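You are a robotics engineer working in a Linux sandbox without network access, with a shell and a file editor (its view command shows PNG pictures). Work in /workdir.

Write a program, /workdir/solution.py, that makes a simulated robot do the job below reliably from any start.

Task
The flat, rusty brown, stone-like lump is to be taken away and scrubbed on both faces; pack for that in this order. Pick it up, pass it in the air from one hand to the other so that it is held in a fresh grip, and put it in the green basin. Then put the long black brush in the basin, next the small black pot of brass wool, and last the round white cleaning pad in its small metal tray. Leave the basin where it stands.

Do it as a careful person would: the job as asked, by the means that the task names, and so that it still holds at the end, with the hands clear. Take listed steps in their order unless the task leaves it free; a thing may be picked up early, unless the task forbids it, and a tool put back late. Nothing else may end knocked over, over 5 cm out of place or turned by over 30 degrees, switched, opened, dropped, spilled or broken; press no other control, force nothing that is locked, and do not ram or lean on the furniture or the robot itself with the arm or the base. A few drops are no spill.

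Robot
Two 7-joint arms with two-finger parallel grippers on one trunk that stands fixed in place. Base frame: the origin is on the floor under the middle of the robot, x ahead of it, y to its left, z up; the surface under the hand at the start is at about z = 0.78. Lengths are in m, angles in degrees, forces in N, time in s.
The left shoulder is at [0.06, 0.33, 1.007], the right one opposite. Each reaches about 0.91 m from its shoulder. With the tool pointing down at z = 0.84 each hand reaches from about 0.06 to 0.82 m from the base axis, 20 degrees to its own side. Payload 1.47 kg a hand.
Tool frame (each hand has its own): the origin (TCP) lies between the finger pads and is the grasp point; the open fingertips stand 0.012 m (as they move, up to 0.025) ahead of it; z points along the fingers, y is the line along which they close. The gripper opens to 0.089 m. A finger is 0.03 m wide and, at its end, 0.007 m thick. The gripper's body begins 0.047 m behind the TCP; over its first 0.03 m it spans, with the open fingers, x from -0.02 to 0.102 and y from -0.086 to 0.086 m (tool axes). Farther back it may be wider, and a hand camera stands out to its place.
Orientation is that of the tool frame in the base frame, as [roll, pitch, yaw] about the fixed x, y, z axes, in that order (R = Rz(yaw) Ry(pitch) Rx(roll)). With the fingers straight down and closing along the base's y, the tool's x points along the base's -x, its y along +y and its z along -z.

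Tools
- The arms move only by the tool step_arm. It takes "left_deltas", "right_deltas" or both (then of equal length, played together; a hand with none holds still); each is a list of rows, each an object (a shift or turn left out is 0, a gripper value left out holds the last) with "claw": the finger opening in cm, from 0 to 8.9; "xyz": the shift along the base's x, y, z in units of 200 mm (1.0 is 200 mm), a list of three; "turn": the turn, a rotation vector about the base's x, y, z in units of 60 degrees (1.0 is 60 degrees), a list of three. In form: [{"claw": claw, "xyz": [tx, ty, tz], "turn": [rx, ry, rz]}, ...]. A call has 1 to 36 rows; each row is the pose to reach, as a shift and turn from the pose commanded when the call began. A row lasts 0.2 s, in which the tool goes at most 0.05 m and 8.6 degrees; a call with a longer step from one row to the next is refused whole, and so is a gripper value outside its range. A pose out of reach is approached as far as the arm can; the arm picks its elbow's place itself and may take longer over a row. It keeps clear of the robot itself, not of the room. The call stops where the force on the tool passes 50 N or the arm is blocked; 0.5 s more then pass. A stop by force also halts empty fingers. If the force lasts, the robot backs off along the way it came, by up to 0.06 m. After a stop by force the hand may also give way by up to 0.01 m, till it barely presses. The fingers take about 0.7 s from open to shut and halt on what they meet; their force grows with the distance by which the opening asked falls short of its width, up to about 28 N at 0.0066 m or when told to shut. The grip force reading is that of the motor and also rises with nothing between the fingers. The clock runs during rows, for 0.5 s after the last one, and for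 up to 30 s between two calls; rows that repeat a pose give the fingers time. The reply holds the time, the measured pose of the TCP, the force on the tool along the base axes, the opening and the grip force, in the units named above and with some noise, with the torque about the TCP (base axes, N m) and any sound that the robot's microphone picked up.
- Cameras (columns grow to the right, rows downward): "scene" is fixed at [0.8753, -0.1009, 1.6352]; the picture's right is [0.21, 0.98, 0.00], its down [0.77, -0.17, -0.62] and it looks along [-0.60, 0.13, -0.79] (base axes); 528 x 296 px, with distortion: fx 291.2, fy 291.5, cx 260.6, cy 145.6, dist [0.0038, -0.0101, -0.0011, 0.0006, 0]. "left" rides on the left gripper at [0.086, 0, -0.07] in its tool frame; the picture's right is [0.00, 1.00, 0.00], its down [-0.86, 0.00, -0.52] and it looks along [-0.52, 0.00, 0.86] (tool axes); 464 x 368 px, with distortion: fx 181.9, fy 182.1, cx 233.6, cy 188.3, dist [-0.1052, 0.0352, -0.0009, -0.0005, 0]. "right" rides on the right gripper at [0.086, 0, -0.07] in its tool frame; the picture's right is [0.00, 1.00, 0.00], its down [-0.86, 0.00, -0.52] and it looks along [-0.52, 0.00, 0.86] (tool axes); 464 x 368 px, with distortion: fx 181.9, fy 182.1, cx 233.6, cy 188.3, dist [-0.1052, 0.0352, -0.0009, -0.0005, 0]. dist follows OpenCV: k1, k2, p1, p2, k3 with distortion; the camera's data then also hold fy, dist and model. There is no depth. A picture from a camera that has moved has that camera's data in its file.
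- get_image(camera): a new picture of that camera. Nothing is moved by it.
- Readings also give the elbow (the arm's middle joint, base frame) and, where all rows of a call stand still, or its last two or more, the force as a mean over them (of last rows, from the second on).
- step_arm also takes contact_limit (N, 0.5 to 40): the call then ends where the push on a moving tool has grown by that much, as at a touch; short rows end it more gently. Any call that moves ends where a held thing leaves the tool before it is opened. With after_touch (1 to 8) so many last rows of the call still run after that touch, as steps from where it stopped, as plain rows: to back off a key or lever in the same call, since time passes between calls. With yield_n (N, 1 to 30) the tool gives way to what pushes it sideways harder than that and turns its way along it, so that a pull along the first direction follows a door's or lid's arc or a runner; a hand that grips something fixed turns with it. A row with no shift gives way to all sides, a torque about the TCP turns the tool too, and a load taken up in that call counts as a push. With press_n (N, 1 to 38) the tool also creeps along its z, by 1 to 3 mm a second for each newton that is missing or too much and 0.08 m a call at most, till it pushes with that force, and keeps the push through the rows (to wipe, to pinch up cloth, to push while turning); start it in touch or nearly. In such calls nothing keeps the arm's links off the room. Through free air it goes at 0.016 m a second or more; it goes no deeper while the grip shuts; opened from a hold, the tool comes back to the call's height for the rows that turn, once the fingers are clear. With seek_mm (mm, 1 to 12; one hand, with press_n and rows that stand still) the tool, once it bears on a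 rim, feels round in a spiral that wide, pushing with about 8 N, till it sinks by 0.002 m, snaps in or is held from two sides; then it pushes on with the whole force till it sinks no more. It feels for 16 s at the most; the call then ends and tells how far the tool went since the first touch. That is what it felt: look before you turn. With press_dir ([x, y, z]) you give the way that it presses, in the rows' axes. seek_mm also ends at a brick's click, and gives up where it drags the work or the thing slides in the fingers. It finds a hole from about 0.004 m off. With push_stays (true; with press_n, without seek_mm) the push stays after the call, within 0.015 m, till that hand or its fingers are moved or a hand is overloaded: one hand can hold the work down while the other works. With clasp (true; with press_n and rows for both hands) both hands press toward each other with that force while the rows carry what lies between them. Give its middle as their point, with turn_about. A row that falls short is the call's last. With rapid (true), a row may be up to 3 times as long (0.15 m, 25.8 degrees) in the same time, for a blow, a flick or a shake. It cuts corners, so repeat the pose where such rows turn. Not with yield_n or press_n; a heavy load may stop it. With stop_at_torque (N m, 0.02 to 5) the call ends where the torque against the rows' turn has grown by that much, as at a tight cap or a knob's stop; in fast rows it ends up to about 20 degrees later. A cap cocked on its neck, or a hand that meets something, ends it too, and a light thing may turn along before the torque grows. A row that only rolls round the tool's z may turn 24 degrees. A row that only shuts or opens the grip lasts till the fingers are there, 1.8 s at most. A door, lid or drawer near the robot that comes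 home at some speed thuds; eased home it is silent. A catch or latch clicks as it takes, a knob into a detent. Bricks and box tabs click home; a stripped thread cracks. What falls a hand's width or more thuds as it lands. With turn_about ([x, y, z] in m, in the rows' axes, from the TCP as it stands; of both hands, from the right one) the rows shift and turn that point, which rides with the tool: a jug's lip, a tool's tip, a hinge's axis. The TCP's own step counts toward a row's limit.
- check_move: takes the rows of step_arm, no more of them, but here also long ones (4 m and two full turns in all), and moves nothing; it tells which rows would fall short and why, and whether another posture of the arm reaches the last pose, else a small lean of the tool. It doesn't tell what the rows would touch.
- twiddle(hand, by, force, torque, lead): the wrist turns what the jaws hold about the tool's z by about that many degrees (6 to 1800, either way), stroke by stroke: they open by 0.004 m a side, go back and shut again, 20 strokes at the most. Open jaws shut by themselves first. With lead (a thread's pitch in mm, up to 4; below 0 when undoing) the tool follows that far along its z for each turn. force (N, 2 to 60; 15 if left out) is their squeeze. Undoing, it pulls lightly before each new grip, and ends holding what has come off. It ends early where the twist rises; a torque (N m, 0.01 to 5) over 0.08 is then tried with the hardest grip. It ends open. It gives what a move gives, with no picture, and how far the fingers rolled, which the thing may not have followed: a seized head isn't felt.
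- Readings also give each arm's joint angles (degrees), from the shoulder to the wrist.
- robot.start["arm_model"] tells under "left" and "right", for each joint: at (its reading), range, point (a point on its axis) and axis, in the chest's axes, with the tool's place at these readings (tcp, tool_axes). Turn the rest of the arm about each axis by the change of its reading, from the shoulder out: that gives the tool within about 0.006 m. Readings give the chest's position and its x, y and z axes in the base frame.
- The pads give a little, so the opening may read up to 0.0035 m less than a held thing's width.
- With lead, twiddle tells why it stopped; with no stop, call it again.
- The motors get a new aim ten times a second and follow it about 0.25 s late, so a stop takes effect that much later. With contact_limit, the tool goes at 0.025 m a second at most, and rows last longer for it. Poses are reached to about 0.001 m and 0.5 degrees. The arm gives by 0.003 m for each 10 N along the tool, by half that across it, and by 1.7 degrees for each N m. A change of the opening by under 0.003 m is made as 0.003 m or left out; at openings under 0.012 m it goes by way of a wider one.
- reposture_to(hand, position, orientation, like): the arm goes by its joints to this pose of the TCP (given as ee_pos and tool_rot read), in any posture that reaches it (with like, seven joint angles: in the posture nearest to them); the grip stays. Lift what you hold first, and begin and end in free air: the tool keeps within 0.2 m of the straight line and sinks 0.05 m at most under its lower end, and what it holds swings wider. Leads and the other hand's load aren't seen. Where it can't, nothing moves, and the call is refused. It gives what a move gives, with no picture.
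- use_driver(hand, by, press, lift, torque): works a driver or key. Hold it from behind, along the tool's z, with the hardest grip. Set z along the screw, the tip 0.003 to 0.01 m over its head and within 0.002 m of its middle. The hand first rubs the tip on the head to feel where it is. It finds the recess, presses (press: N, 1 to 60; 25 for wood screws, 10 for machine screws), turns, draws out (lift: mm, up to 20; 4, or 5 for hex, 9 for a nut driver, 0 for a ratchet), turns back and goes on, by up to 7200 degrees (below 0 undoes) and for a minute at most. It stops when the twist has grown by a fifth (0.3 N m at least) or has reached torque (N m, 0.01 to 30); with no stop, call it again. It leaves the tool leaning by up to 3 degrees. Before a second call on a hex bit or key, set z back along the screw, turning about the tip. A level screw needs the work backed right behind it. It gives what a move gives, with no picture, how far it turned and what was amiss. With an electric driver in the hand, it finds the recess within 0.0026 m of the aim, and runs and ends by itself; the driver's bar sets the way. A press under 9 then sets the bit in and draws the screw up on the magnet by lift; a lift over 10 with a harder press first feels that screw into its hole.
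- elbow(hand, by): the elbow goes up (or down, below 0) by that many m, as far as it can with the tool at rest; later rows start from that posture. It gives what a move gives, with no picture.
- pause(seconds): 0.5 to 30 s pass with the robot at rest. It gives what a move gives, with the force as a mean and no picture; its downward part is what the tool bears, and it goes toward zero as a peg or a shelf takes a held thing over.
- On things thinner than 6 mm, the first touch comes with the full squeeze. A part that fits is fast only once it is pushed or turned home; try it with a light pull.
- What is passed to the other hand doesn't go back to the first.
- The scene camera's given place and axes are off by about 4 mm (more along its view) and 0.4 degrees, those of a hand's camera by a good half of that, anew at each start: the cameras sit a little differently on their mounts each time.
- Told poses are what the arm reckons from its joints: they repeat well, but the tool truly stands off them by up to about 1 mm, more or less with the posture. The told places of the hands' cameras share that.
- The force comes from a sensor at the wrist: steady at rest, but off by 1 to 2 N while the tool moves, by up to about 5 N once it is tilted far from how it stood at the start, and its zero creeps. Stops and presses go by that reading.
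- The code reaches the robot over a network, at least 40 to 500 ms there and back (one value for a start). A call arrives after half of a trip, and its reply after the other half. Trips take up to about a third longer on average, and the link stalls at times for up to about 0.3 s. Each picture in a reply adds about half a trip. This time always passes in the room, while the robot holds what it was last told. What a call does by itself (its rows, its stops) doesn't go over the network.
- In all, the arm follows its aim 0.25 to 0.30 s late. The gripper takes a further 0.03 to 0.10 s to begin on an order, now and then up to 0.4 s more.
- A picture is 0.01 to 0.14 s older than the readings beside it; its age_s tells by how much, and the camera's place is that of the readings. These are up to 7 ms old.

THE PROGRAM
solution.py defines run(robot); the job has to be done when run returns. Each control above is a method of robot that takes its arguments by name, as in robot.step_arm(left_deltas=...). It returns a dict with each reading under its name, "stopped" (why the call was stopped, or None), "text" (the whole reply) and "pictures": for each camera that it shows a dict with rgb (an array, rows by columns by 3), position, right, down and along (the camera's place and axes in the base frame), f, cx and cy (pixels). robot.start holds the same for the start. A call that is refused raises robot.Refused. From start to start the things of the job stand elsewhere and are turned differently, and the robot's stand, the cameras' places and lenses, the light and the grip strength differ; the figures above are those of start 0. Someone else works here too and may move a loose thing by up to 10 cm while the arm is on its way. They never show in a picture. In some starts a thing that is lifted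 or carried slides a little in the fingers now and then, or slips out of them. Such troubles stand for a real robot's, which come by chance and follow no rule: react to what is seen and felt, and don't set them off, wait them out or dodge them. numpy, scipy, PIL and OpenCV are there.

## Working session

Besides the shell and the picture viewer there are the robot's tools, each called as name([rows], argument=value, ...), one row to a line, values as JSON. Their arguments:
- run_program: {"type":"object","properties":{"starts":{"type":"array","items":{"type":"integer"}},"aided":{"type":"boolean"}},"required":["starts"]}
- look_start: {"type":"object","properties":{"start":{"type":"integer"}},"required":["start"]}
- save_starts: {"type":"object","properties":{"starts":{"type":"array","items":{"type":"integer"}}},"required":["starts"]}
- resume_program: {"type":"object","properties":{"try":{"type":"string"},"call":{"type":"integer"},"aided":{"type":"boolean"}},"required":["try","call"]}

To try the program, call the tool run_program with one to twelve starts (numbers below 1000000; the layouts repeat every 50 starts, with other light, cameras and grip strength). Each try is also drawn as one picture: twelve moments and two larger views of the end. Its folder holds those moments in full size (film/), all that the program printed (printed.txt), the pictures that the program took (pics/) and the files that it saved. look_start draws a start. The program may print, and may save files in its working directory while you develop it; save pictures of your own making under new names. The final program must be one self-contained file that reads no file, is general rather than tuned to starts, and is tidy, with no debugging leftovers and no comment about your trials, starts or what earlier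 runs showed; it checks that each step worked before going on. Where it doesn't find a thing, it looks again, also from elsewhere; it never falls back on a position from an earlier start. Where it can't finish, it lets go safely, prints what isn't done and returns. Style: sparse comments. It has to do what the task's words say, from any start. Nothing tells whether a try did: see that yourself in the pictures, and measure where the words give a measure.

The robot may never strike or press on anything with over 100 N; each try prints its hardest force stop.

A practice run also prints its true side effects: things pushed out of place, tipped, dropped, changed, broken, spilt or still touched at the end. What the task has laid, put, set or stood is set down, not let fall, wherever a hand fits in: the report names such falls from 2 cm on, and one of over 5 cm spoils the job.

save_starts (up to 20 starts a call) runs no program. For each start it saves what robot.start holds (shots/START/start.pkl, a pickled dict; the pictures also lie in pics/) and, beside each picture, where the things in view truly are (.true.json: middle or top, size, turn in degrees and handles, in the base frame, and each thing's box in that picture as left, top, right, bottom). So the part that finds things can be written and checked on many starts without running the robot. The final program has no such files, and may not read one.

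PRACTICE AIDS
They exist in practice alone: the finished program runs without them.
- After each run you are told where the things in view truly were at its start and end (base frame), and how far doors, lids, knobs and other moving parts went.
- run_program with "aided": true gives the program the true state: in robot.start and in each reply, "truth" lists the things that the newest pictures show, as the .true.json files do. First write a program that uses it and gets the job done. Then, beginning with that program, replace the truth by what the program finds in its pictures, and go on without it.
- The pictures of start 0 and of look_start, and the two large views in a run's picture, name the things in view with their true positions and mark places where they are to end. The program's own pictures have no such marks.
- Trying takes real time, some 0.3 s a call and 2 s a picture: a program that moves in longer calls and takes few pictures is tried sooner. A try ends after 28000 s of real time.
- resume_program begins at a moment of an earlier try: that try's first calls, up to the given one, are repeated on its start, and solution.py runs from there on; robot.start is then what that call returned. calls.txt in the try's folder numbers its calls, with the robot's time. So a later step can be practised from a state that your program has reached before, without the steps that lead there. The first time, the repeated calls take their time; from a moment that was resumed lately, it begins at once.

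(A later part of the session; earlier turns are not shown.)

```bash
cd /workdir/dev; ls; wc -l p*.py; cat p1_core.py
```

```text
bak1
bak2
base0.py
brushc.pkl
build.py
common.py
data.py
ev.sh
exp1.py
fell.py
fl.sh
grip.py
inlog.py
kin.py
o1.txt
o2.txt
old_core.py
old_p4.py
p1_core.py
p2_vision.py
p3_motion.py
p4_job.py
prog.py
reachmap.py
rec.py
seg.sh
t1.py
t2.py
t3.py
t4.py
t5.py
t6.py
t7.py
t8.py
t9.py
t_cal.py
t_layout.py
t_shape.py
v1.py
v2.py
wrap.py
x_drop.py
x_fall.py
x_head.py
   326 p1_core.py
   446 p2_vision.py
   213 p3_motion.py
   482 p4_job.py
  1467 prog.py
  2934 total
"""Pack the lump (passed from hand to hand), the brush, the wool pot and the pad into the basin."""
from copy import copy
from dataclasses import dataclass, replace

import cv2
import numpy as np
from scipy import ndimage, optimize
from scipy.spatial.transform import Rotation

TABLE, BENCH_EDGE = 0.78, 0.17
FLOOR = TABLE + 0.004
WALL = FLOOR + np.array([0, 0.012, 0.026, 0.097]), np.array([0.107, 0.115, 0.123, 0.143])
OUTSIDE = TABLE + np.array([0, 0.03, 0.07, 0.085]), np.array([0.115, 0.128, 0.14, 0.158])
RIM_RADIUS, RIM_TOP = 0.158, TABLE + 0.107
SAFE_HEIGHT = TABLE + 0.155
OPEN, RELEASE = 0.089, 0.008
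PASSING = -90.0
CAMERA = np.array([0.086, 0.0, -0.07])
UP = np.array([0.0, 0.0, 1.0])
ENTRY = 0.04 * UP


# ---------------------------------------------------------------- geometry

def heading(degrees):
    a = np.radians(degrees)
    return np.array([np.cos(a), np.sin(a)])


def bearing(vector):
    return np.degrees(np.arctan2(vector[1], vector[0]))


def wrap(degrees):
    return (degrees + 180) % 360 - 180


def spin(degrees):
    c, s = heading(degrees)
    return np.array([[c, -s], [s, c]])


def about(axis, degrees):
    x, y, z = axis
    cross = np.array([[0, -z, y], [z, 0, -x], [-y, x, 0]])
    c, s = heading(degrees)
    return np.eye(3) + s * cross + (1 - c) * cross @ cross


def at_height(xy, z):
    xy = np.asarray(xy, float)
    return np.concatenate([xy, np.full(xy.shape[:-1] + (1,), z)], axis=-1)


def make_pose(point, yaw=0.0, lean=(0.0, 0.0)):
    """A pose is x, y, z, the way that the fingers lean from straight down (degrees along x and y), and a yaw."""
    return np.array([*point, *lean, yaw], float)


def axes_of(pose):
    c, s = heading(pose[5])
    upright = np.array([[c, s, 0], [s, -c, 0], [0, 0, -1]])
    tilt = np.hypot(pose[3], pose[4])
    return about([pose[4] / tilt, -pose[3] / tilt, 0], tilt) @ upright if tilt > 1e-9 else upright


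def pose_of(point, axes, near_yaw=0.0):
    lean = heading(bearing(axes[:, 2])) * np.degrees(np.arccos(np.clip(-axes[2, 2], -1, 1)))
    untilted = axes_of(make_pose(point, 0, lean)) @ np.diag([1, -1, -1])
    yaw = bearing(untilted.T @ axes[:, 0])
    return make_pose(point, near_yaw + wrap(yaw - near_yaw), lean)


def shifted(pose, by):
    return np.r_[pose[:3] + by, pose[3:]]


def raised(pose, z):
    return np.r_[pose[:2], z, pose[3:]]


def backed(pose, distance):
    return shifted(pose, -distance * axes_of(pose)[:, 2])


def tip_reach(opening):
    """How far the fingertips stand ahead of the TCP; the fingers swing on links."""
    swing = 0.795 * opening / OPEN - 0.155
    return 0.012 + 0.0547 * (np.sqrt(1 - swing ** 2) - 0.768)


def box(xs, ys, zs):
    return np.stack(np.meshgrid(xs, ys, zs, indexing="ij"), -1).reshape(-1, 3)


def circle(radius, count=24):
    return radius * heading(np.arange(count) * 360 / count).T


def prism(outline, bottom, top):
    return np.vstack([at_height(outline, bottom), at_height(outline, top)])


def both_sides(points):
    return np.vstack([points, points * [1, -1, 1]])


def finger_points(opening):
    half, tip = opening / 2, tip_reach(opening)
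    across = np.linspace(-0.015, 0.015, 7)
    return both_sides(np.vstack([box(across, half + np.array([0, 0.004, 0.008]), [tip]),
                                 box(across[::2], half + np.array([0.006, 0.014]), [tip - 0.012, tip - 0.035])]))


def body_points(opening):
    half, tip = opening / 2, tip_reach(opening)
    return np.vstack([
        both_sides(np.vstack([box([-0.01, 0.01], [half + 0.03], [tip - 0.058]),
                              box([-0.01, 0.01], [0.056 + 0.7 * half], [-0.04 - 0.6 * half])])),
        box([-0.022, 0.022], np.linspace(-0.054, 0.054, 5), [-0.047]),
        box([-0.03, 0.03], np.linspace(-0.054, 0.054, 5), [-0.09]),
        box([-0.037, 0.037], np.linspace(-0.048, 0.048, 5), [-0.14]),
        box([-0.042, -0.058], [-0.02, 0, 0.02], [-0.08, -0.095, -0.11, -0.124]),
        box([0.072, 0.087, 0.104], [-0.016, 0.016], [-0.066, -0.085, -0.1]),
        *[at_height(circle(radius, 12), -back) for back, radius in ((0.17, 0.044), (0.21, 0.046), (0.25, 0.05))]])


def gripper_points(opening):
    return np.vstack([finger_points(opening), body_points(opening)])


def placed(points, pose):
    return points @ axes_of(pose).T + pose[:3]


def in_tool(points, pose):
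    return (points - pose[:3]) @ axes_of(pose)


def rim_of(basin):
    return at_height(basin + circle(RIM_RADIUS), RIM_TOP)


def level_at(xy, basin):
    return FLOOR if basin is not None and np.linalg.norm(xy - basin) < WALL[1][2] else TABLE


def basin_gap(points, basin, inside):
    """How far each point keeps from the basin, for a hand that is inside or outside of it."""
    r, z = np.linalg.norm(points[..., :2] - basin, axis=-1), points[..., 2]
    return np.maximum(0.9 * (np.interp(z, *WALL) - r if inside else r - np.interp(z, *OUTSIDE)), z - RIM_TOP)


def way_out(shape, pose, basin):
    """The shift that takes a shape out from under the basin's rim, which overhangs the bench."""
    if level_at(pose[:2], basin) == FLOOR:
        return np.zeros(3)
    points, outward = placed(shape, pose), bearing(pose[:2] - basin)
    along, across = ((points[points[:, 2] < RIM_TOP, :2] - basin) @ spin(outward)).T
    overlap = np.sqrt(np.maximum((RIM_RADIUS + 0.005) ** 2 - across ** 2, 0)) - along
    return np.r_[overlap.max(initial=0) * heading(outward), 0]


# ---------------------------------------------------------------- pictures

class View:
    """A picture with its camera. Colours are kept as log brightness, redness and blueness against the bench's."""

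    def __init__(self, picture, offset=(0, 0, 0), tint=None, hidden=(), basin=None):
        self.position = np.asarray(picture["position"]) + offset
        self.axes = np.array([picture["right"], picture["down"], picture["along"]], float)
        self.focal = np.array([picture["f"], picture.get("fy", picture["f"])])
        self.centre = np.array([picture["cx"], picture["cy"]])
        self.lens = np.asarray(picture.get("dist", np.zeros(5)), float)
        self.rgb = np.asarray(picture["rgb"], np.float32)
        self.clear = np.ones(self.rgb.shape[:2], np.float32)
        for part in hidden:
            self.clear[self.cover(part)] = 0
        self.tint = self.bench_tint() if tint is None else tint
        self.basin, self.in_basin = basin, np.zeros(self.clear.shape, bool)
        if basin is not None:
            self.in_basin = self.cover(np.vstack([rim_of(basin), at_height(basin + circle(WALL[1][0]), TABLE)]))

    def without(self, bodies):
        """This view, with what these convex bodies cover left out."""
        view = copy(self)
        for body in bodies:
            view.clear = view.clear * ~self.cover(body)
        return view

    def toward(self, xy):
        """This view, with what the basin hides left out unless the place is in it."""
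        return self.without([rim_of(self.basin)] if self.basin is not None and self.level(xy) == TABLE else [])

    def level(self, xy):
        return level_at(xy, self.basin)

    def project(self, points):
        local = (np.asarray(points) - self.position) @ self.axes.T
        depth = np.maximum(local[..., 2], 1e-3)
        x, y = local[..., 0] / depth, local[..., 1] / depth
        k1, k2, p1, p2, k3 = self.lens
        r2 = np.minimum(x * x + y * y, 4)
        gain = 1 + r2 * (k1 + r2 * (k2 + r2 * k3))
        bent = np.stack([x * gain + 2 * p1 * x * y + p2 * (r2 + 2 * x * x),
                         y * gain + p1 * (r2 + 2 * y * y) + 2 * p2 * x * y], -1)
        return np.clip(bent * self.focal + self.centre, -3000, 3000)

    def sample(self, image, points):
        pixels = self.project(points).astype(np.float32)
        shape = pixels.shape[:-1]
        pixels = pixels.reshape(shape[0], -1, 2)
        values = cv2.remap(image, pixels, None, cv2.INTER_LINEAR)
        return values.reshape(shape + image.shape[2:])

    def tones(self, rgb):
        red, green, blue = np.moveaxis(np.log(rgb + 12), -1, 0)
        return green, red - green - self.tint[0], blue - green - self.tint[1]

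    def smooth_tones(self):
        return self.tones(cv2.GaussianBlur(self.rgb, (0, 0), 0.8))

    def colours(self, points):
        """Brightness, redness, blueness, and whether the point is in sight."""
        return *self.tones(self.sample(self.rgb, points)), self.sample(self.clear, points) > 0.99

    def visible_colours(self, points):
        *tones, seen = self.colours(points)
        return [np.ma.array(tone, mask=~seen) for tone in tones]

    def cover(self, points):
        """The pixels that a convex body covers."""
        hull = cv2.convexHull(self.project(points).round().astype(np.int32))
        return cv2.fillConvexPoly(np.zeros(self.rgb.shape[:2], np.uint8), hull, 1) > 0

    def bench_tint(self):
        self.tint = np.zeros(2)
        bright, red, blue, seen = self.colours(at_height(Grid([0.55, 0.0], 0.4, 0.005).xy, TABLE))
        pairs = np.stack([red, blue], -1)[seen & (bright > 4.3) & (bright < 5.45)]
        tint = np.array([0.0, -0.16])
        for radius in (0.2, 0.12, 0.08, 0.05, 0.05):
            close = pairs[np.linalg.norm(pairs - tint, axis=1) < radius]
            if len(close) > 50:
                tint = np.median(close, axis=0)
        return tint


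class Grid:
    """A square of cells on a level plane; rows run along x, columns along y."""

    def __init__(self, centre, half, cell):
        self.cell = cell
        steps = np.arange(-round(half / cell), round(half / cell) + 1) * cell
        self.xy = np.asarray(centre)[:2] + np.stack(np.meshgrid(steps, steps, indexing="ij"), -1)

    def radii(self, reach):
        return np.linalg.norm(Grid([0, 0], reach, self.cell).xy, axis=-1)

    def mean(self, image, outer, inner=-1.0):
        """Mean of the image over a disc or ring round each cell."""
        r = self.radii(outer + self.cell)
        kernel = np.clip(np.minimum(outer - r, r - inner) / self.cell + 0.5, 0, 1).astype(np.float32)
        return cv2.filter2D(image.astype(np.float32), -1, kernel / kernel.sum())

    def read(self, image, xy):
        index = np.moveaxis((np.asarray(xy) - self.xy[0, 0]) / self.cell, -1, 0)
        return ndimage.map_coordinates(image, index, order=1, mode="nearest")

    def peaks(self, score, apart, least, most=5):
        score, found = score.copy(), []
        while len(found) < most and score.max() > least:
            index = np.unravel_index(score.argmax(), score.shape)
            found.append((float(score[index]), index))
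            score[np.linalg.norm(self.xy - self.xy[index], axis=-1) < apart] = least
        return found


def ramp(value, zero, one):
    return np.clip((value - zero) / (one - zero), 0, 1)


def finger_hulls(pose, opening, margin):
    half, tip, side = opening / 2, tip_reach(opening), 0.015 + margin
    finger = box([-side, side], [half - margin, half + 0.008 + margin], [tip + margin])
    finger = np.vstack([finger, box([-side, side], [half - margin, half + 0.014 + margin], [tip - 0.04])])
    return [placed(part, pose) for part in (finger, finger * [1, -1, 1])]


def arm_hulls(pose):
    """Bodies that enclose the gripper and the wrist."""
    return [placed(gripper_points(OPEN) * 1.1, pose), placed(prism(circle(0.08), -0.4, -0.2), pose)]


def own_hand(pose, opening):
    """The parts of the gripper that cover its own camera's picture."""
    half, tip = opening / 2, tip_reach(opening)
    link = np.vstack([box([-0.019, 0.019], [half + 0.002, half + 0.022], [tip - 0.032]),
                      box([-0.019, 0.019], [0.0, 0.06 + 0.7 * half], [-0.05, -0.07])])
    palm = box([-0.03, 0.03], np.linspace(-0.06, 0.06, 5), [-0.044, -0.08])
    return finger_hulls(pose, opening, 0.002) + [placed(part, pose) for part in (link, link * [1, -1, 1], palm)]


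class Mount:
    """Learns where a hand's camera truly sits, in the tool frame, from the edges of the empty fingers."""

    OFFSETS = box(*[np.linspace(-0.0064, 0.0064, 17)] * 3)
    BLUR_BIAS = np.array([0.00085, 0.0, -0.0006])

    def __init__(self):
        self.fit = -200 * np.sum(self.OFFSETS ** 2, axis=1)

    def learn(self, view, pose, opening):
        inner, tip, side = opening / 2 + 0.0008, tip_reach(opening), 0.015
        along, across = tip - np.linspace(0.004, 0.032, 10), np.linspace(-0.011, 0.011, 10)
        edges = [(box(across, [inner], [tip]), [0, -1, 0]), (box([-side], [inner], along), [0, -1, 0]),
                 (box([side], inner + np.linspace(0.001, 0.004, 5), [tip]), [0, 0, 1])]
        points = both_sides(np.vstack([edge for edge, _ in edges])) - self.OFFSETS[:, None]
        outward = both_sides(np.vstack([np.tile(way, (len(edge), 1)) for edge, way in edges])) * 0.0008
        grey = cv2.GaussianBlur(view.rgb.mean(axis=2), (0, 0), 0.7)
        far_in, near_in, near_out, far_out = (view.sample(grey, placed(points + k * outward, pose))
                                              for k in (-4, -1, 1, 4))
        self.fit += np.mean((near_out - near_in) / (np.abs(far_out - far_in) + 30), axis=1)

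    def offset(self):
        weights = np.exp((self.fit - self.fit.max()) / (0.03 * np.ptp(self.fit)))
        return weights @ self.OFFSETS / weights.sum() - self.BLUR_BIAS
```

```bash
cd /workdir/dev; cat p2_vision.py
```

```text
# ---------------------------------------------------------------- the things

@dataclass
class Find:
    """Where a thing lies. Roll is its turn about its own length; 180 is upside down."""
    score: float
    xy: np.ndarray
    angle: float = 0.0
    roll: float = 0.0

    @property
    def axes(self):
        return about(UP, self.angle) @ about([1, 0, 0], self.roll)


@dataclass
class Hold:
    """A way to grip from above. The nudge, made just before closing, turns a straight side flush with a finger."""
    xy: np.ndarray
    yaw: float
    cost: float = 0.0
    nudge: np.ndarray = None

    def distance(self, other):
        """How far a finger would have to move from one to the other, roughly."""
        return np.hypot(np.linalg.norm(self.xy - other.xy), wrap(self.yaw - other.yaw) / 1000)


def greenness(red):
    return ramp(red, -0.2, -0.5)


def rustiness(view):
    """How well each pixel fits the lump's colour; the basin throws green light on what lies in it."""
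    _, red, blue = view.smooth_tones()
    rust = ramp(red, 0.05, 0.13) * ramp(red, 0.6, 0.45) * ramp(blue, -0.3, -0.2)
    return np.where(view.in_basin, ramp(red, -0.35, -0.15), rust).astype(np.float32)


def not_basin(view):
    return np.where(view.in_basin, 1 - greenness(view.smooth_tones()[1]), 0.5).astype(np.float32)


def find_basin(view, near, half):
    """The middle of the green rim; the score is the share of the rim that is seen."""
    radius, band = RIM_RADIUS, 0.012
    grid = Grid(near, half + radius + band, 0.002)
    _, red, _, seen = view.colours(at_height(grid.xy, RIM_TOP - 0.004))
    green = (greenness(red) - 0.5) * seen
    score = grid.mean(green, radius, radius - band) - grid.mean(green, radius + band, radius)
    score[np.abs(grid.xy - near).max(axis=-1) > half] = 0
    index = np.unravel_index(score.argmax(), score.shape)
    return Find(float(score[index]), grid.xy[index])


def clutter(view, grid):
    """The cells where something other than bare bench or basin shows, and the cells that are in sight."""
    bright, red, blue = view.smooth_tones()
    off_colour = np.hypot(red, 0.7 * blue)
    plain = (off_colour < 0.04) & (view.clear > 0) & ~view.in_basin
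    level = np.median(bright[plain]) if plain.any() else np.median(bright)
    thin = cv2.morphologyEx(bright, cv2.MORPH_BLACKHAT, np.ones((11, 11), np.uint8)) > 0.3
    bare = (off_colour < 0.07) & (blue - red < 0.06) & (bright > level - 0.6) & ~thin
    bare |= view.in_basin & (greenness(red) > 0.5)
    points = at_height(grid.xy, TABLE + 0.01)
    taken = view.sample(1 - bare.astype(np.float32), points) > 0.5
    return ndimage.binary_opening(taken, np.ones((2, 2))), view.sample(view.clear, points) > 0.99


class Ground:
    """The room that is left between the things on the bench or in the basin."""

    def __init__(self, grid, taken):
        self.grid = grid
        self.room = np.ones(taken.shape)
        if taken.any():
            self.room = (ndimage.distance_transform_edt(~taken) - ndimage.distance_transform_edt(taken)) * grid.cell

    def clearance(self, points):
        low = points[..., 2] < TABLE + 0.036
        return np.where(low, self.grid.read(self.room, points[..., :2]), 1).min(axis=-1)


class Thing:
    """Sizes are in m; spot is the place meant for it in the basin, tips the height of the fingertips in a grip."""

    touch, sure, headroom = 4.0, 0.6, 0.0
    spot_angle = None
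    plain_from_afar, fell_at = True, None

    def bears(self, lean):
        """Whether a hand that leans so far can carry it."""
        return True

    def may_have_tumbled(self, xy):
        return self.fell_at is not None and np.linalg.norm(xy - self.fell_at) < 0.22

    def fits(self, width):
        """Whether jaws that stand this far apart have it between them."""
        return self.widths[0] < width < self.widths[1]

    def search(self, view, near, half, least):
        """The finds on the bench that score this much at least, the best first."""
        finds = [find for find in self.find(view, near, half) if find.score > least and find.xy[0] > BENCH_EDGE]
        return sorted(finds, key=lambda find: -find.score)

    def footprint(self, find, grown=0.0):
        return find.xy + circle(self.radius + grown)

    def body(self, find, level, grown=0.0):
        return prism(self.footprint(find, grown), level, level + self.height)

    def holds(self, find):
        return [Hold(find.xy, yaw) for yaw in range(-180, 180, 10)]

    def tip_height(self, find):
        return self.tips

    def review(self, load, view, pose):
        """Corrects the load by a picture of it in the hand, where that matters."""


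class Lump(Thing):
    name = "rusty lump"
    height, width, opening, touch = 0.024, 0.081, OPEN, 12.0
    widths = 0.076, 0.0865
    area, headroom = 0.0047, 0.03
    spot = 0.05 * heading(PASSING)
    OUTLINE = np.array([(-40.4, -19.4), (-44.5, 7), (-20.2, 34.6), (25.1, 29.7),
                        (44.5, -3.7), (33, -25.5), (20.6, -38.7)]) / 1000
    WIDEST = 0.0065
    CORNERS = np.vstack([at_height(OUTLINE * 0.87, 0.012), at_height(OUTLINE, WIDEST),
                         at_height(OUTLINE * 0.65, -0.012)])
    # Where jaws hold it in balance: the bearing of a straight side, the shift along that side, and a cost.
    SIDES = (139.3, 0.003, 0.0), (28.5, -0.007, 1.2)

    def bears(self, lean):
        return -16 <= lean <= 9

    def frame(self, find, level):
        return at_height(find.xy, level + self.height / 2), find.axes

    def corners(self, centre, axes):
        return self.CORNERS @ axes.T + centre

    def footprint(self, find, grown=0.0):
        outline = self.OUTLINE * (1 + grown / 0.037) * [1, -1 if find.roll else 1]
        edges = np.linspace(outline, np.roll(outline, -1, axis=0), 4, endpoint=False).reshape(-1, 2)
        return find.xy + edges @ spin(find.angle).T

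    def holds(self, find):
        centre, axes = self.frame(find, TABLE)
        options = []
        for side, shift, cost in self.SIDES:
            span = self.OUTLINE @ heading(side)
            middle = heading(side) * (span.max() + span.min()) / 2 + heading(side - 90) * shift
            normal = (axes @ np.r_[heading(side), 0])[:2]
            options += [Hold((centre + axes @ np.r_[middle, 0])[:2], bearing(normal) + turn, cost, -0.004 * normal)
                        for turn in (-90, 90)]
        return options

    def tip_height(self, find):
        return 0.0005 if find.roll else 0.004

    def find(self, view, near, half):
        grid = Grid(near, half + 0.06, 0.003)
        rust = view.sample(rustiness(view) * view.clear, at_height(grid.xy, TABLE + 0.018))
        score = grid.mean(rust, 0.036) - grid.mean(rust, 0.065, 0.052)
        peaks = grid.peaks(score, 0.06, 0.3, most=3)
        return [self.fit_lying(view, grid.xy[index]) for _, index in peaks]

    def fit_lying(self, view, xy):
        match = Silhouettes([view.toward(xy)], rustiness)

        def corners(x, roll):
            return self.corners(*self.frame(Find(0, xy + x[:2] / 1000, x[2], roll), view.level(xy)))

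        def refine(x, roll):
            fit = optimize.minimize(lambda y: -match.within(corners(y, roll)), x, method="Nelder-Mead",
                                    options={"initial_simplex": x + np.vstack([np.zeros(3), np.diag([2, 2, 5])]),
                                             "xatol": 0.1, "fatol": 1})
            return fit.fun, fit.x, roll

        trials = [(np.array([0.0, 0.0, angle]), roll) for angle in range(0, 360, 30) for roll in (0, 180)]
        _, x, roll = min((refine(*trial) for trial in trials), key=lambda fit: fit[0])
        return Find(match.agreement(corners(x, roll)), xy + x[:2] / 1000, x[2], roll)

    def fit_held(self, views, centre, axes, tool):
        """Corrects its place in a hand with these axes, where it can slide and swing between the pads."""
        match = Silhouettes(views, rustiness)
        spread = np.array([10, 1.5, 6, 2, 25, 2.0])
        area = match.area_of(self.corners(centre, axes))

        def frame(x):
            return centre + tool @ x[:3] / 1000, Rotation.from_rotvec(tool @ x[3:], degrees=True).as_matrix() @ axes

        def misfit(x):
            return 0.002 * np.sum((x / spread) ** 2) - match.within(self.corners(*frame(x))) / area

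        fits = [optimize.minimize(misfit, [0, 0, 0, 0, swing, 0], method="Powell", options={"xtol": 0.01})
                for swing in (0, -30, 30)]
        best = frame(min(fits, key=lambda fit: fit.fun).x)
        return *best, match.agreement(self.corners(*best))


class Silhouettes:
    """Compares the outline of a convex body with the pixels of some views that have its colour."""

    def __init__(self, views, likeness):
        self.views = views
        self.masks = [likeness(view) for view in views]
        self.sums = [np.cumsum((2 * mask - 1) * view.clear, axis=1) for mask, view in zip(self.masks, views)]

    def within(self, points):
        """Fitting pixels less other ones inside the outline, summed along its edge by Green's theorem."""
        total = 0.0
        for view, sums in zip(self.views, self.sums):
            hull = cv2.convexHull(view.project(points).astype(np.float32))[:, 0]
            sides = np.roll(hull, -1, axis=0) - hull
            edge = hull[:, None] + sides[:, None] * np.linspace(0.025, 0.975, 20, dtype=np.float32)[:, None]
            values = cv2.remap(sums, edge[..., 0] - 0.5, edge[..., 1], cv2.INTER_LINEAR, None, cv2.BORDER_REPLICATE)
            total += float(values.mean(axis=1) @ sides[:, 1])
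        return total

    def area_of(self, points):
        return max(1.0, sum(float(view.clear[view.cover(points)].sum()) for view in self.views))

    def agreement(self, points):
        around = points + 0.3 * (points - points.mean(axis=0))
        shared = union = 0.0
        for view, mask in zip(self.views, self.masks):
            inside, near = view.cover(points), view.cover(around)
            shared += (mask * view.clear)[inside].sum()
            union += view.clear[inside].sum() + (mask * view.clear)[near & ~inside].sum()
        return float(shared / max(union, 1.0))


class Brush(Thing):
    name = "black brush"
    height, width, opening, tips = 0.018, 0.012, 0.022, 0.0008
    sure, plain_from_afar = 0.52, False
    area, headroom = 0.0015, 0.06
    spot, spot_angle = np.array([-0.055, 0.0]), 89.0
    LENGTH, HEAD = 0.15, 0.036
    # For each roll: the handle's width and height, and how far aside of it the bristles stand.
    LYING = {0: (0.012, 0.006, 0.0), 90: (0.006, 0.012, -0.009), -90: (0.006, 0.012, 0.009), 180: (0.012, 0.012, None)}
    # Places along it with their costs. The flat handle gives little hold, so the pads best take in some bristles.
    GRIPS = (0.036, 0.0), (-0.03, 1.0), (-0.042, 1.1), (0.018, 1.2), (-0.018, 1.3), (-0.054, 1.5), (0.0, 1.8)

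    def footprint(self, find, grown=0.0):
        along = np.linspace(-self.LENGTH / 2 - grown, self.LENGTH / 2 + grown, 16)
        return find.xy + box(along, [-0.006 - grown, 0.006 + grown], [0])[:, :2] @ spin(find.angle).T

    def holds(self, find):
        """The longer end points toward the hand's camera where the wrist allows."""
        return [Hold(find.xy + offset * heading(find.angle), find.angle + 180 * (offset > 0) + turn, cost + turn / 200)
                for offset, cost in self.GRIPS if offset < 0.02 or abs(find.roll) != 90 for turn in (0, 180)]

    def fits(self, width):
        return 0.0045 < width < 0.0072 or 0.0095 < width < 0.016

    def review(self, load, view, pose):
        """Notes how far its tail has swung down between the pads, from its outline against the basin."""
        width, top, _ = self.LYING[load.find.roll]
        if (load.find.xy - load.pose[:2]) @ heading(load.pose[5]) < 0.01:
            return
        handle = box([-self.LENGTH / 2, self.LENGTH / 2], [-width / 2, width / 2], [0, top])
        handle = in_tool(handle @ about(UP, load.pose[5]).T + at_height(load.find.xy, load.level), load.pose)
        pivot = np.array([0, 0, tip_reach(width)])
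        match = Silhouettes([view], not_basin)
        area = match.area_of(placed(handle, pose))

        def fit(swing):
            return match.within(placed((handle - pivot) @ about([0, 1, 0], swing) + pivot, pose)) / area - swing / 2000

        swing = max(range(0, 91, 5), key=fit)
        load.swing = swing if swing > 30 else 0

    def find(self, view, near, half):
        """Searches for the straight black handle, then for the end that bears the bristles."""
        grid = Grid(near, half + 0.08, 0.002)
        bright, _, _, seen = view.colours(at_height(grid.xy, TABLE + 0.006))
        around = cv2.morphologyEx(bright, cv2.MORPH_CLOSE, (grid.radii(0.014) < 0.0145).astype(np.uint8))
        dark = (ramp(around - bright, 0.1, 0.4) * seen).astype(np.float32)
        angles, cells, scores = np.arange(0, 180, 5), Grid([0, 0], 0.08, grid.cell).xy, []
        bare = (self.LENGTH - self.HEAD) / 2
        for angle in angles:
            along, across = np.abs(np.moveaxis(cells @ spin(angle), -1, 0))
            bar = (along < bare) & (across < 0.005)
            border = (along < bare) & (abs(across - 0.012) < 0.003)
            ends = (abs(along - bare - 0.012) < 0.007) & (across < 0.008)
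            kernel = bar / bar.sum() - 0.5 * border / border.sum() - 0.5 * ends / ends.sum()
            scores.append(cv2.filter2D(dark, -1, kernel.astype(np.float32)))
        best = np.argmax(scores, axis=0)
        peaks = grid.peaks(np.max(scores, axis=0), 0.04, 0.25, most=16)
        return [self.fit(view, grid.xy[index], angles[best[index]]) for _, index in peaks]

    def strip(self, view, origin, angle, along, across, height):
        """Colours at these distances along (rows) and across (columns) a line."""
        points = origin + box(along, across, [0])[:, :2].reshape(len(along), -1, 2) @ spin(angle).T
        return view.visible_colours(at_height(points, view.level(origin) + height))

    def fit(self, view, middle, angle):
        def misfit(x, width, top):
            bright = self.strip(view, middle + x[0] * across, angle + x[1], np.linspace(-0.045, 0.045, 24),
                                np.outer([-1, 1], width / 2 + np.array([0.002, -0.002])).ravel(), top)[0]
            return -np.tanh(2 * (bright[:, ::2] - bright[:, 1::2]).filled(0.1)).mean()

        across, finds = heading(angle + 90) / 1000, []
        for roll in self.LYING if self.may_have_tumbled(middle) else [0]:
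            shift, turn = optimize.minimize(misfit, [0, 0], self.LYING[roll][:2], "Nelder-Mead",
                                            options={"initial_simplex": [[0, 0], [2, 0], [0, 2]], "xatol": 0.1}).x
            finds += [self.rate(view, middle + shift * across, angle + turn + end, roll) for end in (0, 180)]
        return max(finds, key=lambda find: find.score)

    def end(self, view, middle, angle, roll):
        """Where the dark handle begins on a line, and how sharply."""
        width, top, _ = self.LYING[roll]
        along = np.arange(-0.11 if roll else -0.09, -0.025, 0.001)
        core = self.strip(view, middle, angle, along, [-width / 4, 0, width / 4], top)[0].mean(axis=1)
        drop = ((core[:-8] + core[2:-6] - core[6:-2] - core[8:]) / 2).filled(0)
        return middle + along[drop.argmax() + 4] * heading(angle), ramp(drop.max(), 0.05, 0.25)

    def tail(self, view, middle, angle, roll):
        """Where the tail end is, and how surely. On its side the brush may be told by its head end alone."""
        tail, sharp = self.end(view, middle, angle, roll)
        if not roll:
            return tail, sharp
        head, sharp_head = self.end(view, middle, angle + 180, roll)
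        whole = min(sharp, sharp_head) * ramp(abs(np.linalg.norm(head - tail) - self.LENGTH), 0.02, 0.01)
        if roll == 180 or whole > 0.7:
            return tail, whole
        return head - self.LENGTH * heading(angle), 0.7 * sharp_head

    def rate(self, view, middle, angle, roll):
        """How well the picture fits a brush that lies along this line, with its head toward this angle."""
        width, top, aside = self.LYING[roll]
        across = np.linspace(-0.013, 0.013, 27)
        tail, sharp = self.tail(view, middle, angle, roll)
        find = Find(0.0, tail + self.LENGTH / 2 * heading(angle), angle, roll)
        bright, red, blue = self.strip(view, tail, angle, np.linspace(0.006, 0.102, 17), across, top)
        head, cream, _ = self.strip(view, tail, angle, np.linspace(0.121, 0.147, 14), across + (aside or 0), 0.013)
        if min(bright[:, 6:21].count(), head[:, 6:21].count()) < 70:
            return find
        black = bright[:, 10:17].min(axis=1)
        flank = np.ma.array([bright[:, :4].max(axis=1), bright[:, -4:].max(axis=1)]).mean(axis=0)
        dark = ramp((flank[:, None] - bright) / np.maximum(flank - black, 0.2)[:, None], 0.35, 0.65)
        excess, centre = dark.sum(axis=1) / 1000 - width, (dark * across).sum(axis=1) / np.maximum(dark.sum(axis=1), 1)
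        bend = np.ma.median(np.abs(centre - np.ma.median(centre)))
        marks = [sharp, ramp(excess, -0.004, -0.0012).mean() ** 2, ramp(excess, 0.009, 0.005).mean(),
                 ramp(np.ma.median(flank - black), 0.15, 0.4), ramp((blue - red)[:, 11:16].mean(), 0.02, 0.1)]
        tufts = np.abs(head[:, 7:20] - (head[:, 3:16] + head[:, 11:24]) / 2).mean(axis=1)
        warmth, pallor = cream[:, 9:18].mean(axis=1), head[:, 9:18].mean(axis=1) - np.ma.median(black)
        warmer = warmth - np.ma.median(cream[:, [0, 1, 2, -3, -2, -1]], axis=1)
        bristly = (ramp(warmer, 0.0, 0.012) * ramp(warmth, 0.09, 0.06) * ramp(pallor, 0.1, 0.3)).mean()
        bristly = ramp(bristly, 0.2, 0.8) * ramp(np.ma.median(tufts), 0.015, 0.045)
        marks.append(0.7 if aside is None else 0.45 + 0.55 * bristly)
        score = np.prod([np.ma.filled(mark, 0.5) for mark in marks])
        # On the bench it has to be told from cables; in the basin nothing is like it.
        straight = np.ma.filled(ramp(bend, 0.0016, 0.0007), 0.5)
        find.score = float(score * straight if view.level(middle) == TABLE else score ** 0.4)
        find.dbg = [float(np.ma.filled(m, -1)) for m in (*marks, np.ma.median(tufts))]
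        return find


class Disc(Thing):
    """A round thing, found by the colour of its face."""

    @property
    def area(self):
        return np.pi * self.radius ** 2

    def find(self, view, near, half):
        grid = Grid(near, half + 0.045, max(0.001, half / 200))
        bright, red, blue, seen = view.colours(at_height(grid.xy, view.level(near) + self.face))
        score = self.likeness(grid, bright, red, blue, seen)
        places = [grid.xy[index] for _, index in grid.peaks(score, 0.04, 0.2, most=6)]
        finds = [Find(float(self.rate(view, xy)), xy) for xy in places]
        if self.fell_at is not None:
            finds += [find for find in self.overturned(grid, red, blue, seen) if self.may_have_tumbled(find.xy)]
        return finds

    def overturned(self, grid, red, blue, seen):
        """Upside down, it is a colourless disc."""
        grey = ramp(blue - red, 0.04, 0.09) * ramp(blue - red, 0.4, 0.3) * seen
        edge = grid.mean(grey, self.radius - 0.001, self.radius - 0.005)
        edge -= grid.mean(grey, self.radius + 0.007, self.radius + 0.003)
        score = edge * grid.mean(grey, self.radius - 0.005) ** 2
        return [Find(0.9 * share, grid.xy[index], roll=180) for share, index in grid.peaks(score, 0.04, 0.3)]

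    def rings(self, view, xy, radii, height):
        points = xy + np.multiply.outer(radii, circle(1, 32))
        return view.visible_colours(at_height(points, view.level(xy) + height))


class Pot(Disc):
    name = "pot of brass wool"
    radius, height, width, opening, tips = 0.034, 0.03, 0.0675, 0.086, 0.013
    widths = 0.062, 0.072
    spot = np.array([0.0, 0.047])
    face = 0.024

    def brass(self, red, blue):
        return ramp(blue, -0.12, -0.28) * ramp(red, 0.28, 0.21) * ramp(red, -0.1, 0.0)

    def likeness(self, grid, bright, red, blue, seen):
        brass = self.brass(red, blue) * seen
        return grid.mean(brass, 0.027) - grid.mean(brass, 0.038, 0.027)

    def rate(self, view, xy):
        wool, red, blue = self.rings(view, xy, np.linspace(0.004, 0.022, 10), self.face)
        rim = self.rings(view, xy, np.linspace(0.029, 0.034, 6), self.height)[0].min(axis=0)
        if min(wool.count() / wool.size, rim.count() / rim.size) < 0.5:
            return 0.0
        outside = self.rings(view, xy, [0.033], self.height)
        darker = ramp(wool.mean() - rim, 0.0, 0.2) * (1 - self.brass(*outside[1:])[0])
        return self.brass(red, blue).mean() * darker.mean() ** 2


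class Pad(Disc):
    name = "cleaning pad"
    radius, height, width, opening, tips = 0.028, 0.013, 0.0555, 0.07, 0.001
    widths = 0.05, 0.06
    spot = np.array([0.066, 0.014])
    face = 0.013

    def whiteness(self, red, blue):
        """White is a little bluer than the bench, also in the basin's green light."""
        return ramp(blue - red, 0.03, 0.06) * ramp(blue - red, 0.22, 0.16) * ramp(red, -0.25, -0.15)

    def likeness(self, grid, bright, red, blue, seen):
        around = cv2.morphologyEx(bright, cv2.MORPH_OPEN, np.ones((round(0.06 / grid.cell),) * 2, np.uint8))
        white = self.whiteness(red, blue) * ramp(bright - around, 0.1, 0.25) * seen
        plain = grid.mean(bright ** 2, 0.022) - grid.mean(bright, 0.022) ** 2
        return grid.mean(white, 0.026) - grid.mean(white, 0.034, 0.026) - np.sqrt(np.abs(plain))

    def rate(self, view, xy):
        face, red, blue = self.rings(view, xy, np.linspace(0.002, 0.019, 10), self.face)
        edge = self.rings(view, xy, np.arange(0.02, 0.039, 0.001), self.face)[0]
        step = (edge[:-6] - edge[6:]).max(axis=0)
        if min(face.count() / face.size, step.count() / step.size) < 0.5:
            return 0.0
        edged = ramp(step, 0.04, 0.12).mean()
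        return self.whiteness(red, blue).mean() * ramp(face.std(), 0.17, 0.06) * edged ** 2
```

```bash
cd /workdir/dev; cat p3_motion.py
```

```text
# ---------------------------------------------------------------- moving

class Failure(Exception):
    """A step that could not be done."""


class Dropped(Failure):
    """The held thing has left the fingers."""

    def __init__(self, message, where):
        super().__init__(message)
        self.where = where


@dataclass
class Load:
    """What a hand holds: its body in the tool frame, where it lay, and a pose that would set it down again."""
    thing: Thing
    width: float
    body: np.ndarray
    find: Find
    level: float
    pose: np.ndarray
    by_faces: bool = False
    swing: float = 0.0

    @property
    def lean(self):
        return round(self.pose[3:5] @ heading(self.pose[5]))

    def way_down(self, pose):
        """Poses that lead to this one, round the far end of the load if that has swung down."""
        way = heading(pose[5])
        length = ((placed(self.body, pose) - pose[:3])[:, :2] @ way).max()
        arc = [heading(swing) for swing in np.arange(self.swing, 10, -15)]
        return [shifted(pose, [*(length * (1 - c) * way), length * s + 0.004]) for c, s in arc] + [pose]


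def eased(count):
    """Shares of the way for rows that start and stop softly, none longer than 1 / count."""
    rows = np.arange(1, int(np.ceil(count)) + 4)
    steps = np.minimum(np.minimum(rows / 2, (rows[::-1] - 0.5) / 2.5), 1)
    return np.r_[np.cumsum(steps) / steps.sum(), 1]


class Hand:
    FOLDED, STRETCHED = 0.13, 0.635

    def __init__(self, job, side):
        self.job, self.side = job, side
        self.outward = 1 if side == "left" else -1
        self.shoulder = np.array([0.06, 0.33 * self.outward, 1.007])
        self.yaw = 0.0
        self.load = None
        first = View(job.reading["pictures"][side], hidden=own_hand(self.pose, self.width))
        self.tint = first.tint
        self.mount = Mount()
        self.mount.learn(first, self.pose, self.width)

    @property
    def pose(self):
        reading = self.job.reading
        axes = Rotation.from_euler("xyz", reading[self.side + "_tool_rot"], degrees=True).as_matrix()
        return pose_of(reading[self.side + "_ee_pos"], axes, self.yaw)

    @property
    def width(self):
        return self.job.reading[self.side + "_gripper_width"]

    def facing(self, xy):
        return bearing(xy[:2] - self.shoulder[:2])

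    def stretch(self, pose):
        """Distance from the shoulder to the wrist joint."""
        along = axes_of(pose)[:, 2]
        arm = pose[:3] - 0.269 * along - self.shoulder
        return np.hypot(np.linalg.norm(arm - (arm @ along) * along) - 0.076, arm @ along)

    def reaches(self, pose):
        return self.FOLDED <= self.stretch(pose) <= self.STRETCHED

    def within_reach(self, pose):
        outward = np.r_[heading(self.facing(pose)), 0] * (0.005 if self.stretch(pose) < self.FOLDED else -0.005)
        nearby = (shifted(pose, k * outward) for k in range(60))
        return next((option for option in nearby if self.reaches(option)), pose)

    def rows(self, poses):
        start = self.pose
        turns = Rotation.from_matrix([axes_of(pose) @ axes_of(start).T for pose in poses]).as_rotvec(degrees=True)
        return [{"xyz": ((pose[:3] - start[:3]) / 0.2).tolist(), "turn": (turn / 60).tolist()}
                for pose, turn in zip(poses, turns)]

    def step(self, rows, **options):
        self.job.reading = self.job.robot.step_arm(**{self.side + "_deltas": rows}, **options)
        return self.job.reading["stopped"]

    def glide(self, goal, touch):
        change = goal - self.pose
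        stride, swing = (0.005, 2.0) if touch else (0.025, 5.0) if self.load else (0.04, 6.0)
        count = max(np.linalg.norm(change[:3]) / stride, (np.hypot(change[3], change[4]) + abs(change[5])) / swing)
        parts = max(1, int(np.ceil(count / 28)))
        for left in range(parts, 0, -1):
            start = self.pose
            poses = start + np.outer(eased(count / parts), (goal - start) / left)
            stopped = self.step(self.rows(poses), **({"contact_limit": touch} if touch else {}))
            self.yaw = start[5] + (poses[-1][5] - start[5]) / (2 if stopped else 1)
            self.check_load()
            if stopped:
                return stopped
        return None

    def move(self, goal, touch=None):
        """Goes straight to a pose. Returns whether it got there without meeting anything."""
        for _ in range(4):
            stopped = self.glide(goal, touch)
            if not stopped or "left the tool" not in stopped:
                return not stopped
        return False

    def go(self, goal):
        """A move through free air."""
        if not self.move(goal) or np.linalg.norm(self.pose[:3] - goal[:3]) > 0.02:
            raise Failure(f"the {self.side} hand could not get to {np.round(goal[:3], 2).tolist()}")

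    def safe_height(self):
        return SAFE_HEIGHT + (self.load.thing.headroom if self.load else 0)

    def way_out(self, pose, opening):
        shape = gripper_points(opening)
        return way_out(np.vstack([shape, self.load.body]) if self.load else shape, pose, self.job.basin)

    def rise(self):
        """Goes up clear of the things around, then on to above the basin's rim."""
        start = self.pose
        if start[2] < RIM_TOP:
            out = self.way_out(start, self.width)
            if out.any() or start[2] < TABLE + 0.05 and not self.reaches(raised(start, self.safe_height())):
                self.go(shifted(start, out + ENTRY))
        if self.pose[2] < self.safe_height() - 0.005:
            self.go(self.within_reach(raised(self.pose, self.safe_height())))

    def travel(self, goal):
        self.rise()
        self.go(self.within_reach(goal))

    def check_load(self):
        if self.load and self.width < 0.4 * self.load.width:
            name, self.load = self.load.thing.name, None
            raise Dropped(f"the {name} slipped from the {self.side} hand", self.pose[:2])

    def open_to(self, opening):
        self.load = None
        if abs(self.width - opening) > 0.0015:
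            self.step([{"claw": round(100 * min(opening, OPEN), 2)}])

    def squeeze(self):
        self.step([{"claw": 0}])
        self.step([{}])
        return self.width

    def let_go(self):
        if self.load.by_faces:
            self.slip_out()
            self.go(backed(self.pose, 0.03))
        else:
            self.open_to(self.width + RELEASE)

    def slip_out(self):
        """Opens the leaning jaws while the lower fingertip glides back along the floor from under the load."""
        start, axes = self.pose, axes_of(self.pose)
        lower = -np.sign(axes[2, 1])
        openings = np.linspace(self.width, 0.08, 18)
        tips = np.array([axes @ [0, lower * opening / 2, tip_reach(opening)] for opening in openings])
        back = np.r_[-0.06 * heading(bearing(start[3:5])), 0]
        path = np.outer(np.linspace(0, 1, len(openings)) ** 1.3, back) - (tips - tips[0])
        rows = self.rows([shifted(start, shift) for shift in path])
        self.load = None
        self.step([{**row, "claw": round(100 * opening, 2)} for row, opening in zip(rows[1:], openings[1:])])

    def look(self, hidden=(), basin=None):
        picture = self.job.robot.get_image(camera=self.side)["pictures"][self.side]
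        if not self.load:
            self.mount.learn(View(picture, tint=self.tint), self.pose, self.width)
        hidden = [*own_hand(self.pose, self.width), *hidden]
        return View(picture, axes_of(self.pose) @ self.mount.offset(), self.tint, hidden, basin)

    def look_down(self):
        return self.look(basin=self.job.basin)

    def beyond_load(self, view):
        return view.without([placed(self.load.body * 1.25, self.pose)] if self.load else [])

    def park(self):
        point = np.array([0.32, 0.47 * self.outward, 1.1])
        if np.linalg.norm(self.pose[:3] - point) > 0.02:
            self.travel(make_pose(point, self.facing(point)))

    def unfold(self):
        """Takes a posture with the elbow up and every joint near the middle of its range."""
        for point in ([0.32, 0.47, 1.1], [0.4, 0.28, 1.1], [0.45, 0.4, 1.15]):
            point = np.array(point) * [1, self.outward, 1]
            yaw = self.facing(point)
            try:
                self.job.reading = self.job.robot.reposture_to(
                    hand=self.side, position=point.tolist(), orientation=[180.0, 0.0, float(yaw)],
                    like=[float(-self.outward * yaw), -30.0, 0.0, 125.0, 0.0, 85.0, 0.0])
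            except self.job.robot.Refused:
                continue
            self.yaw = yaw
            return
        raise Failure(f"the {self.side} arm could not take its working posture")
```

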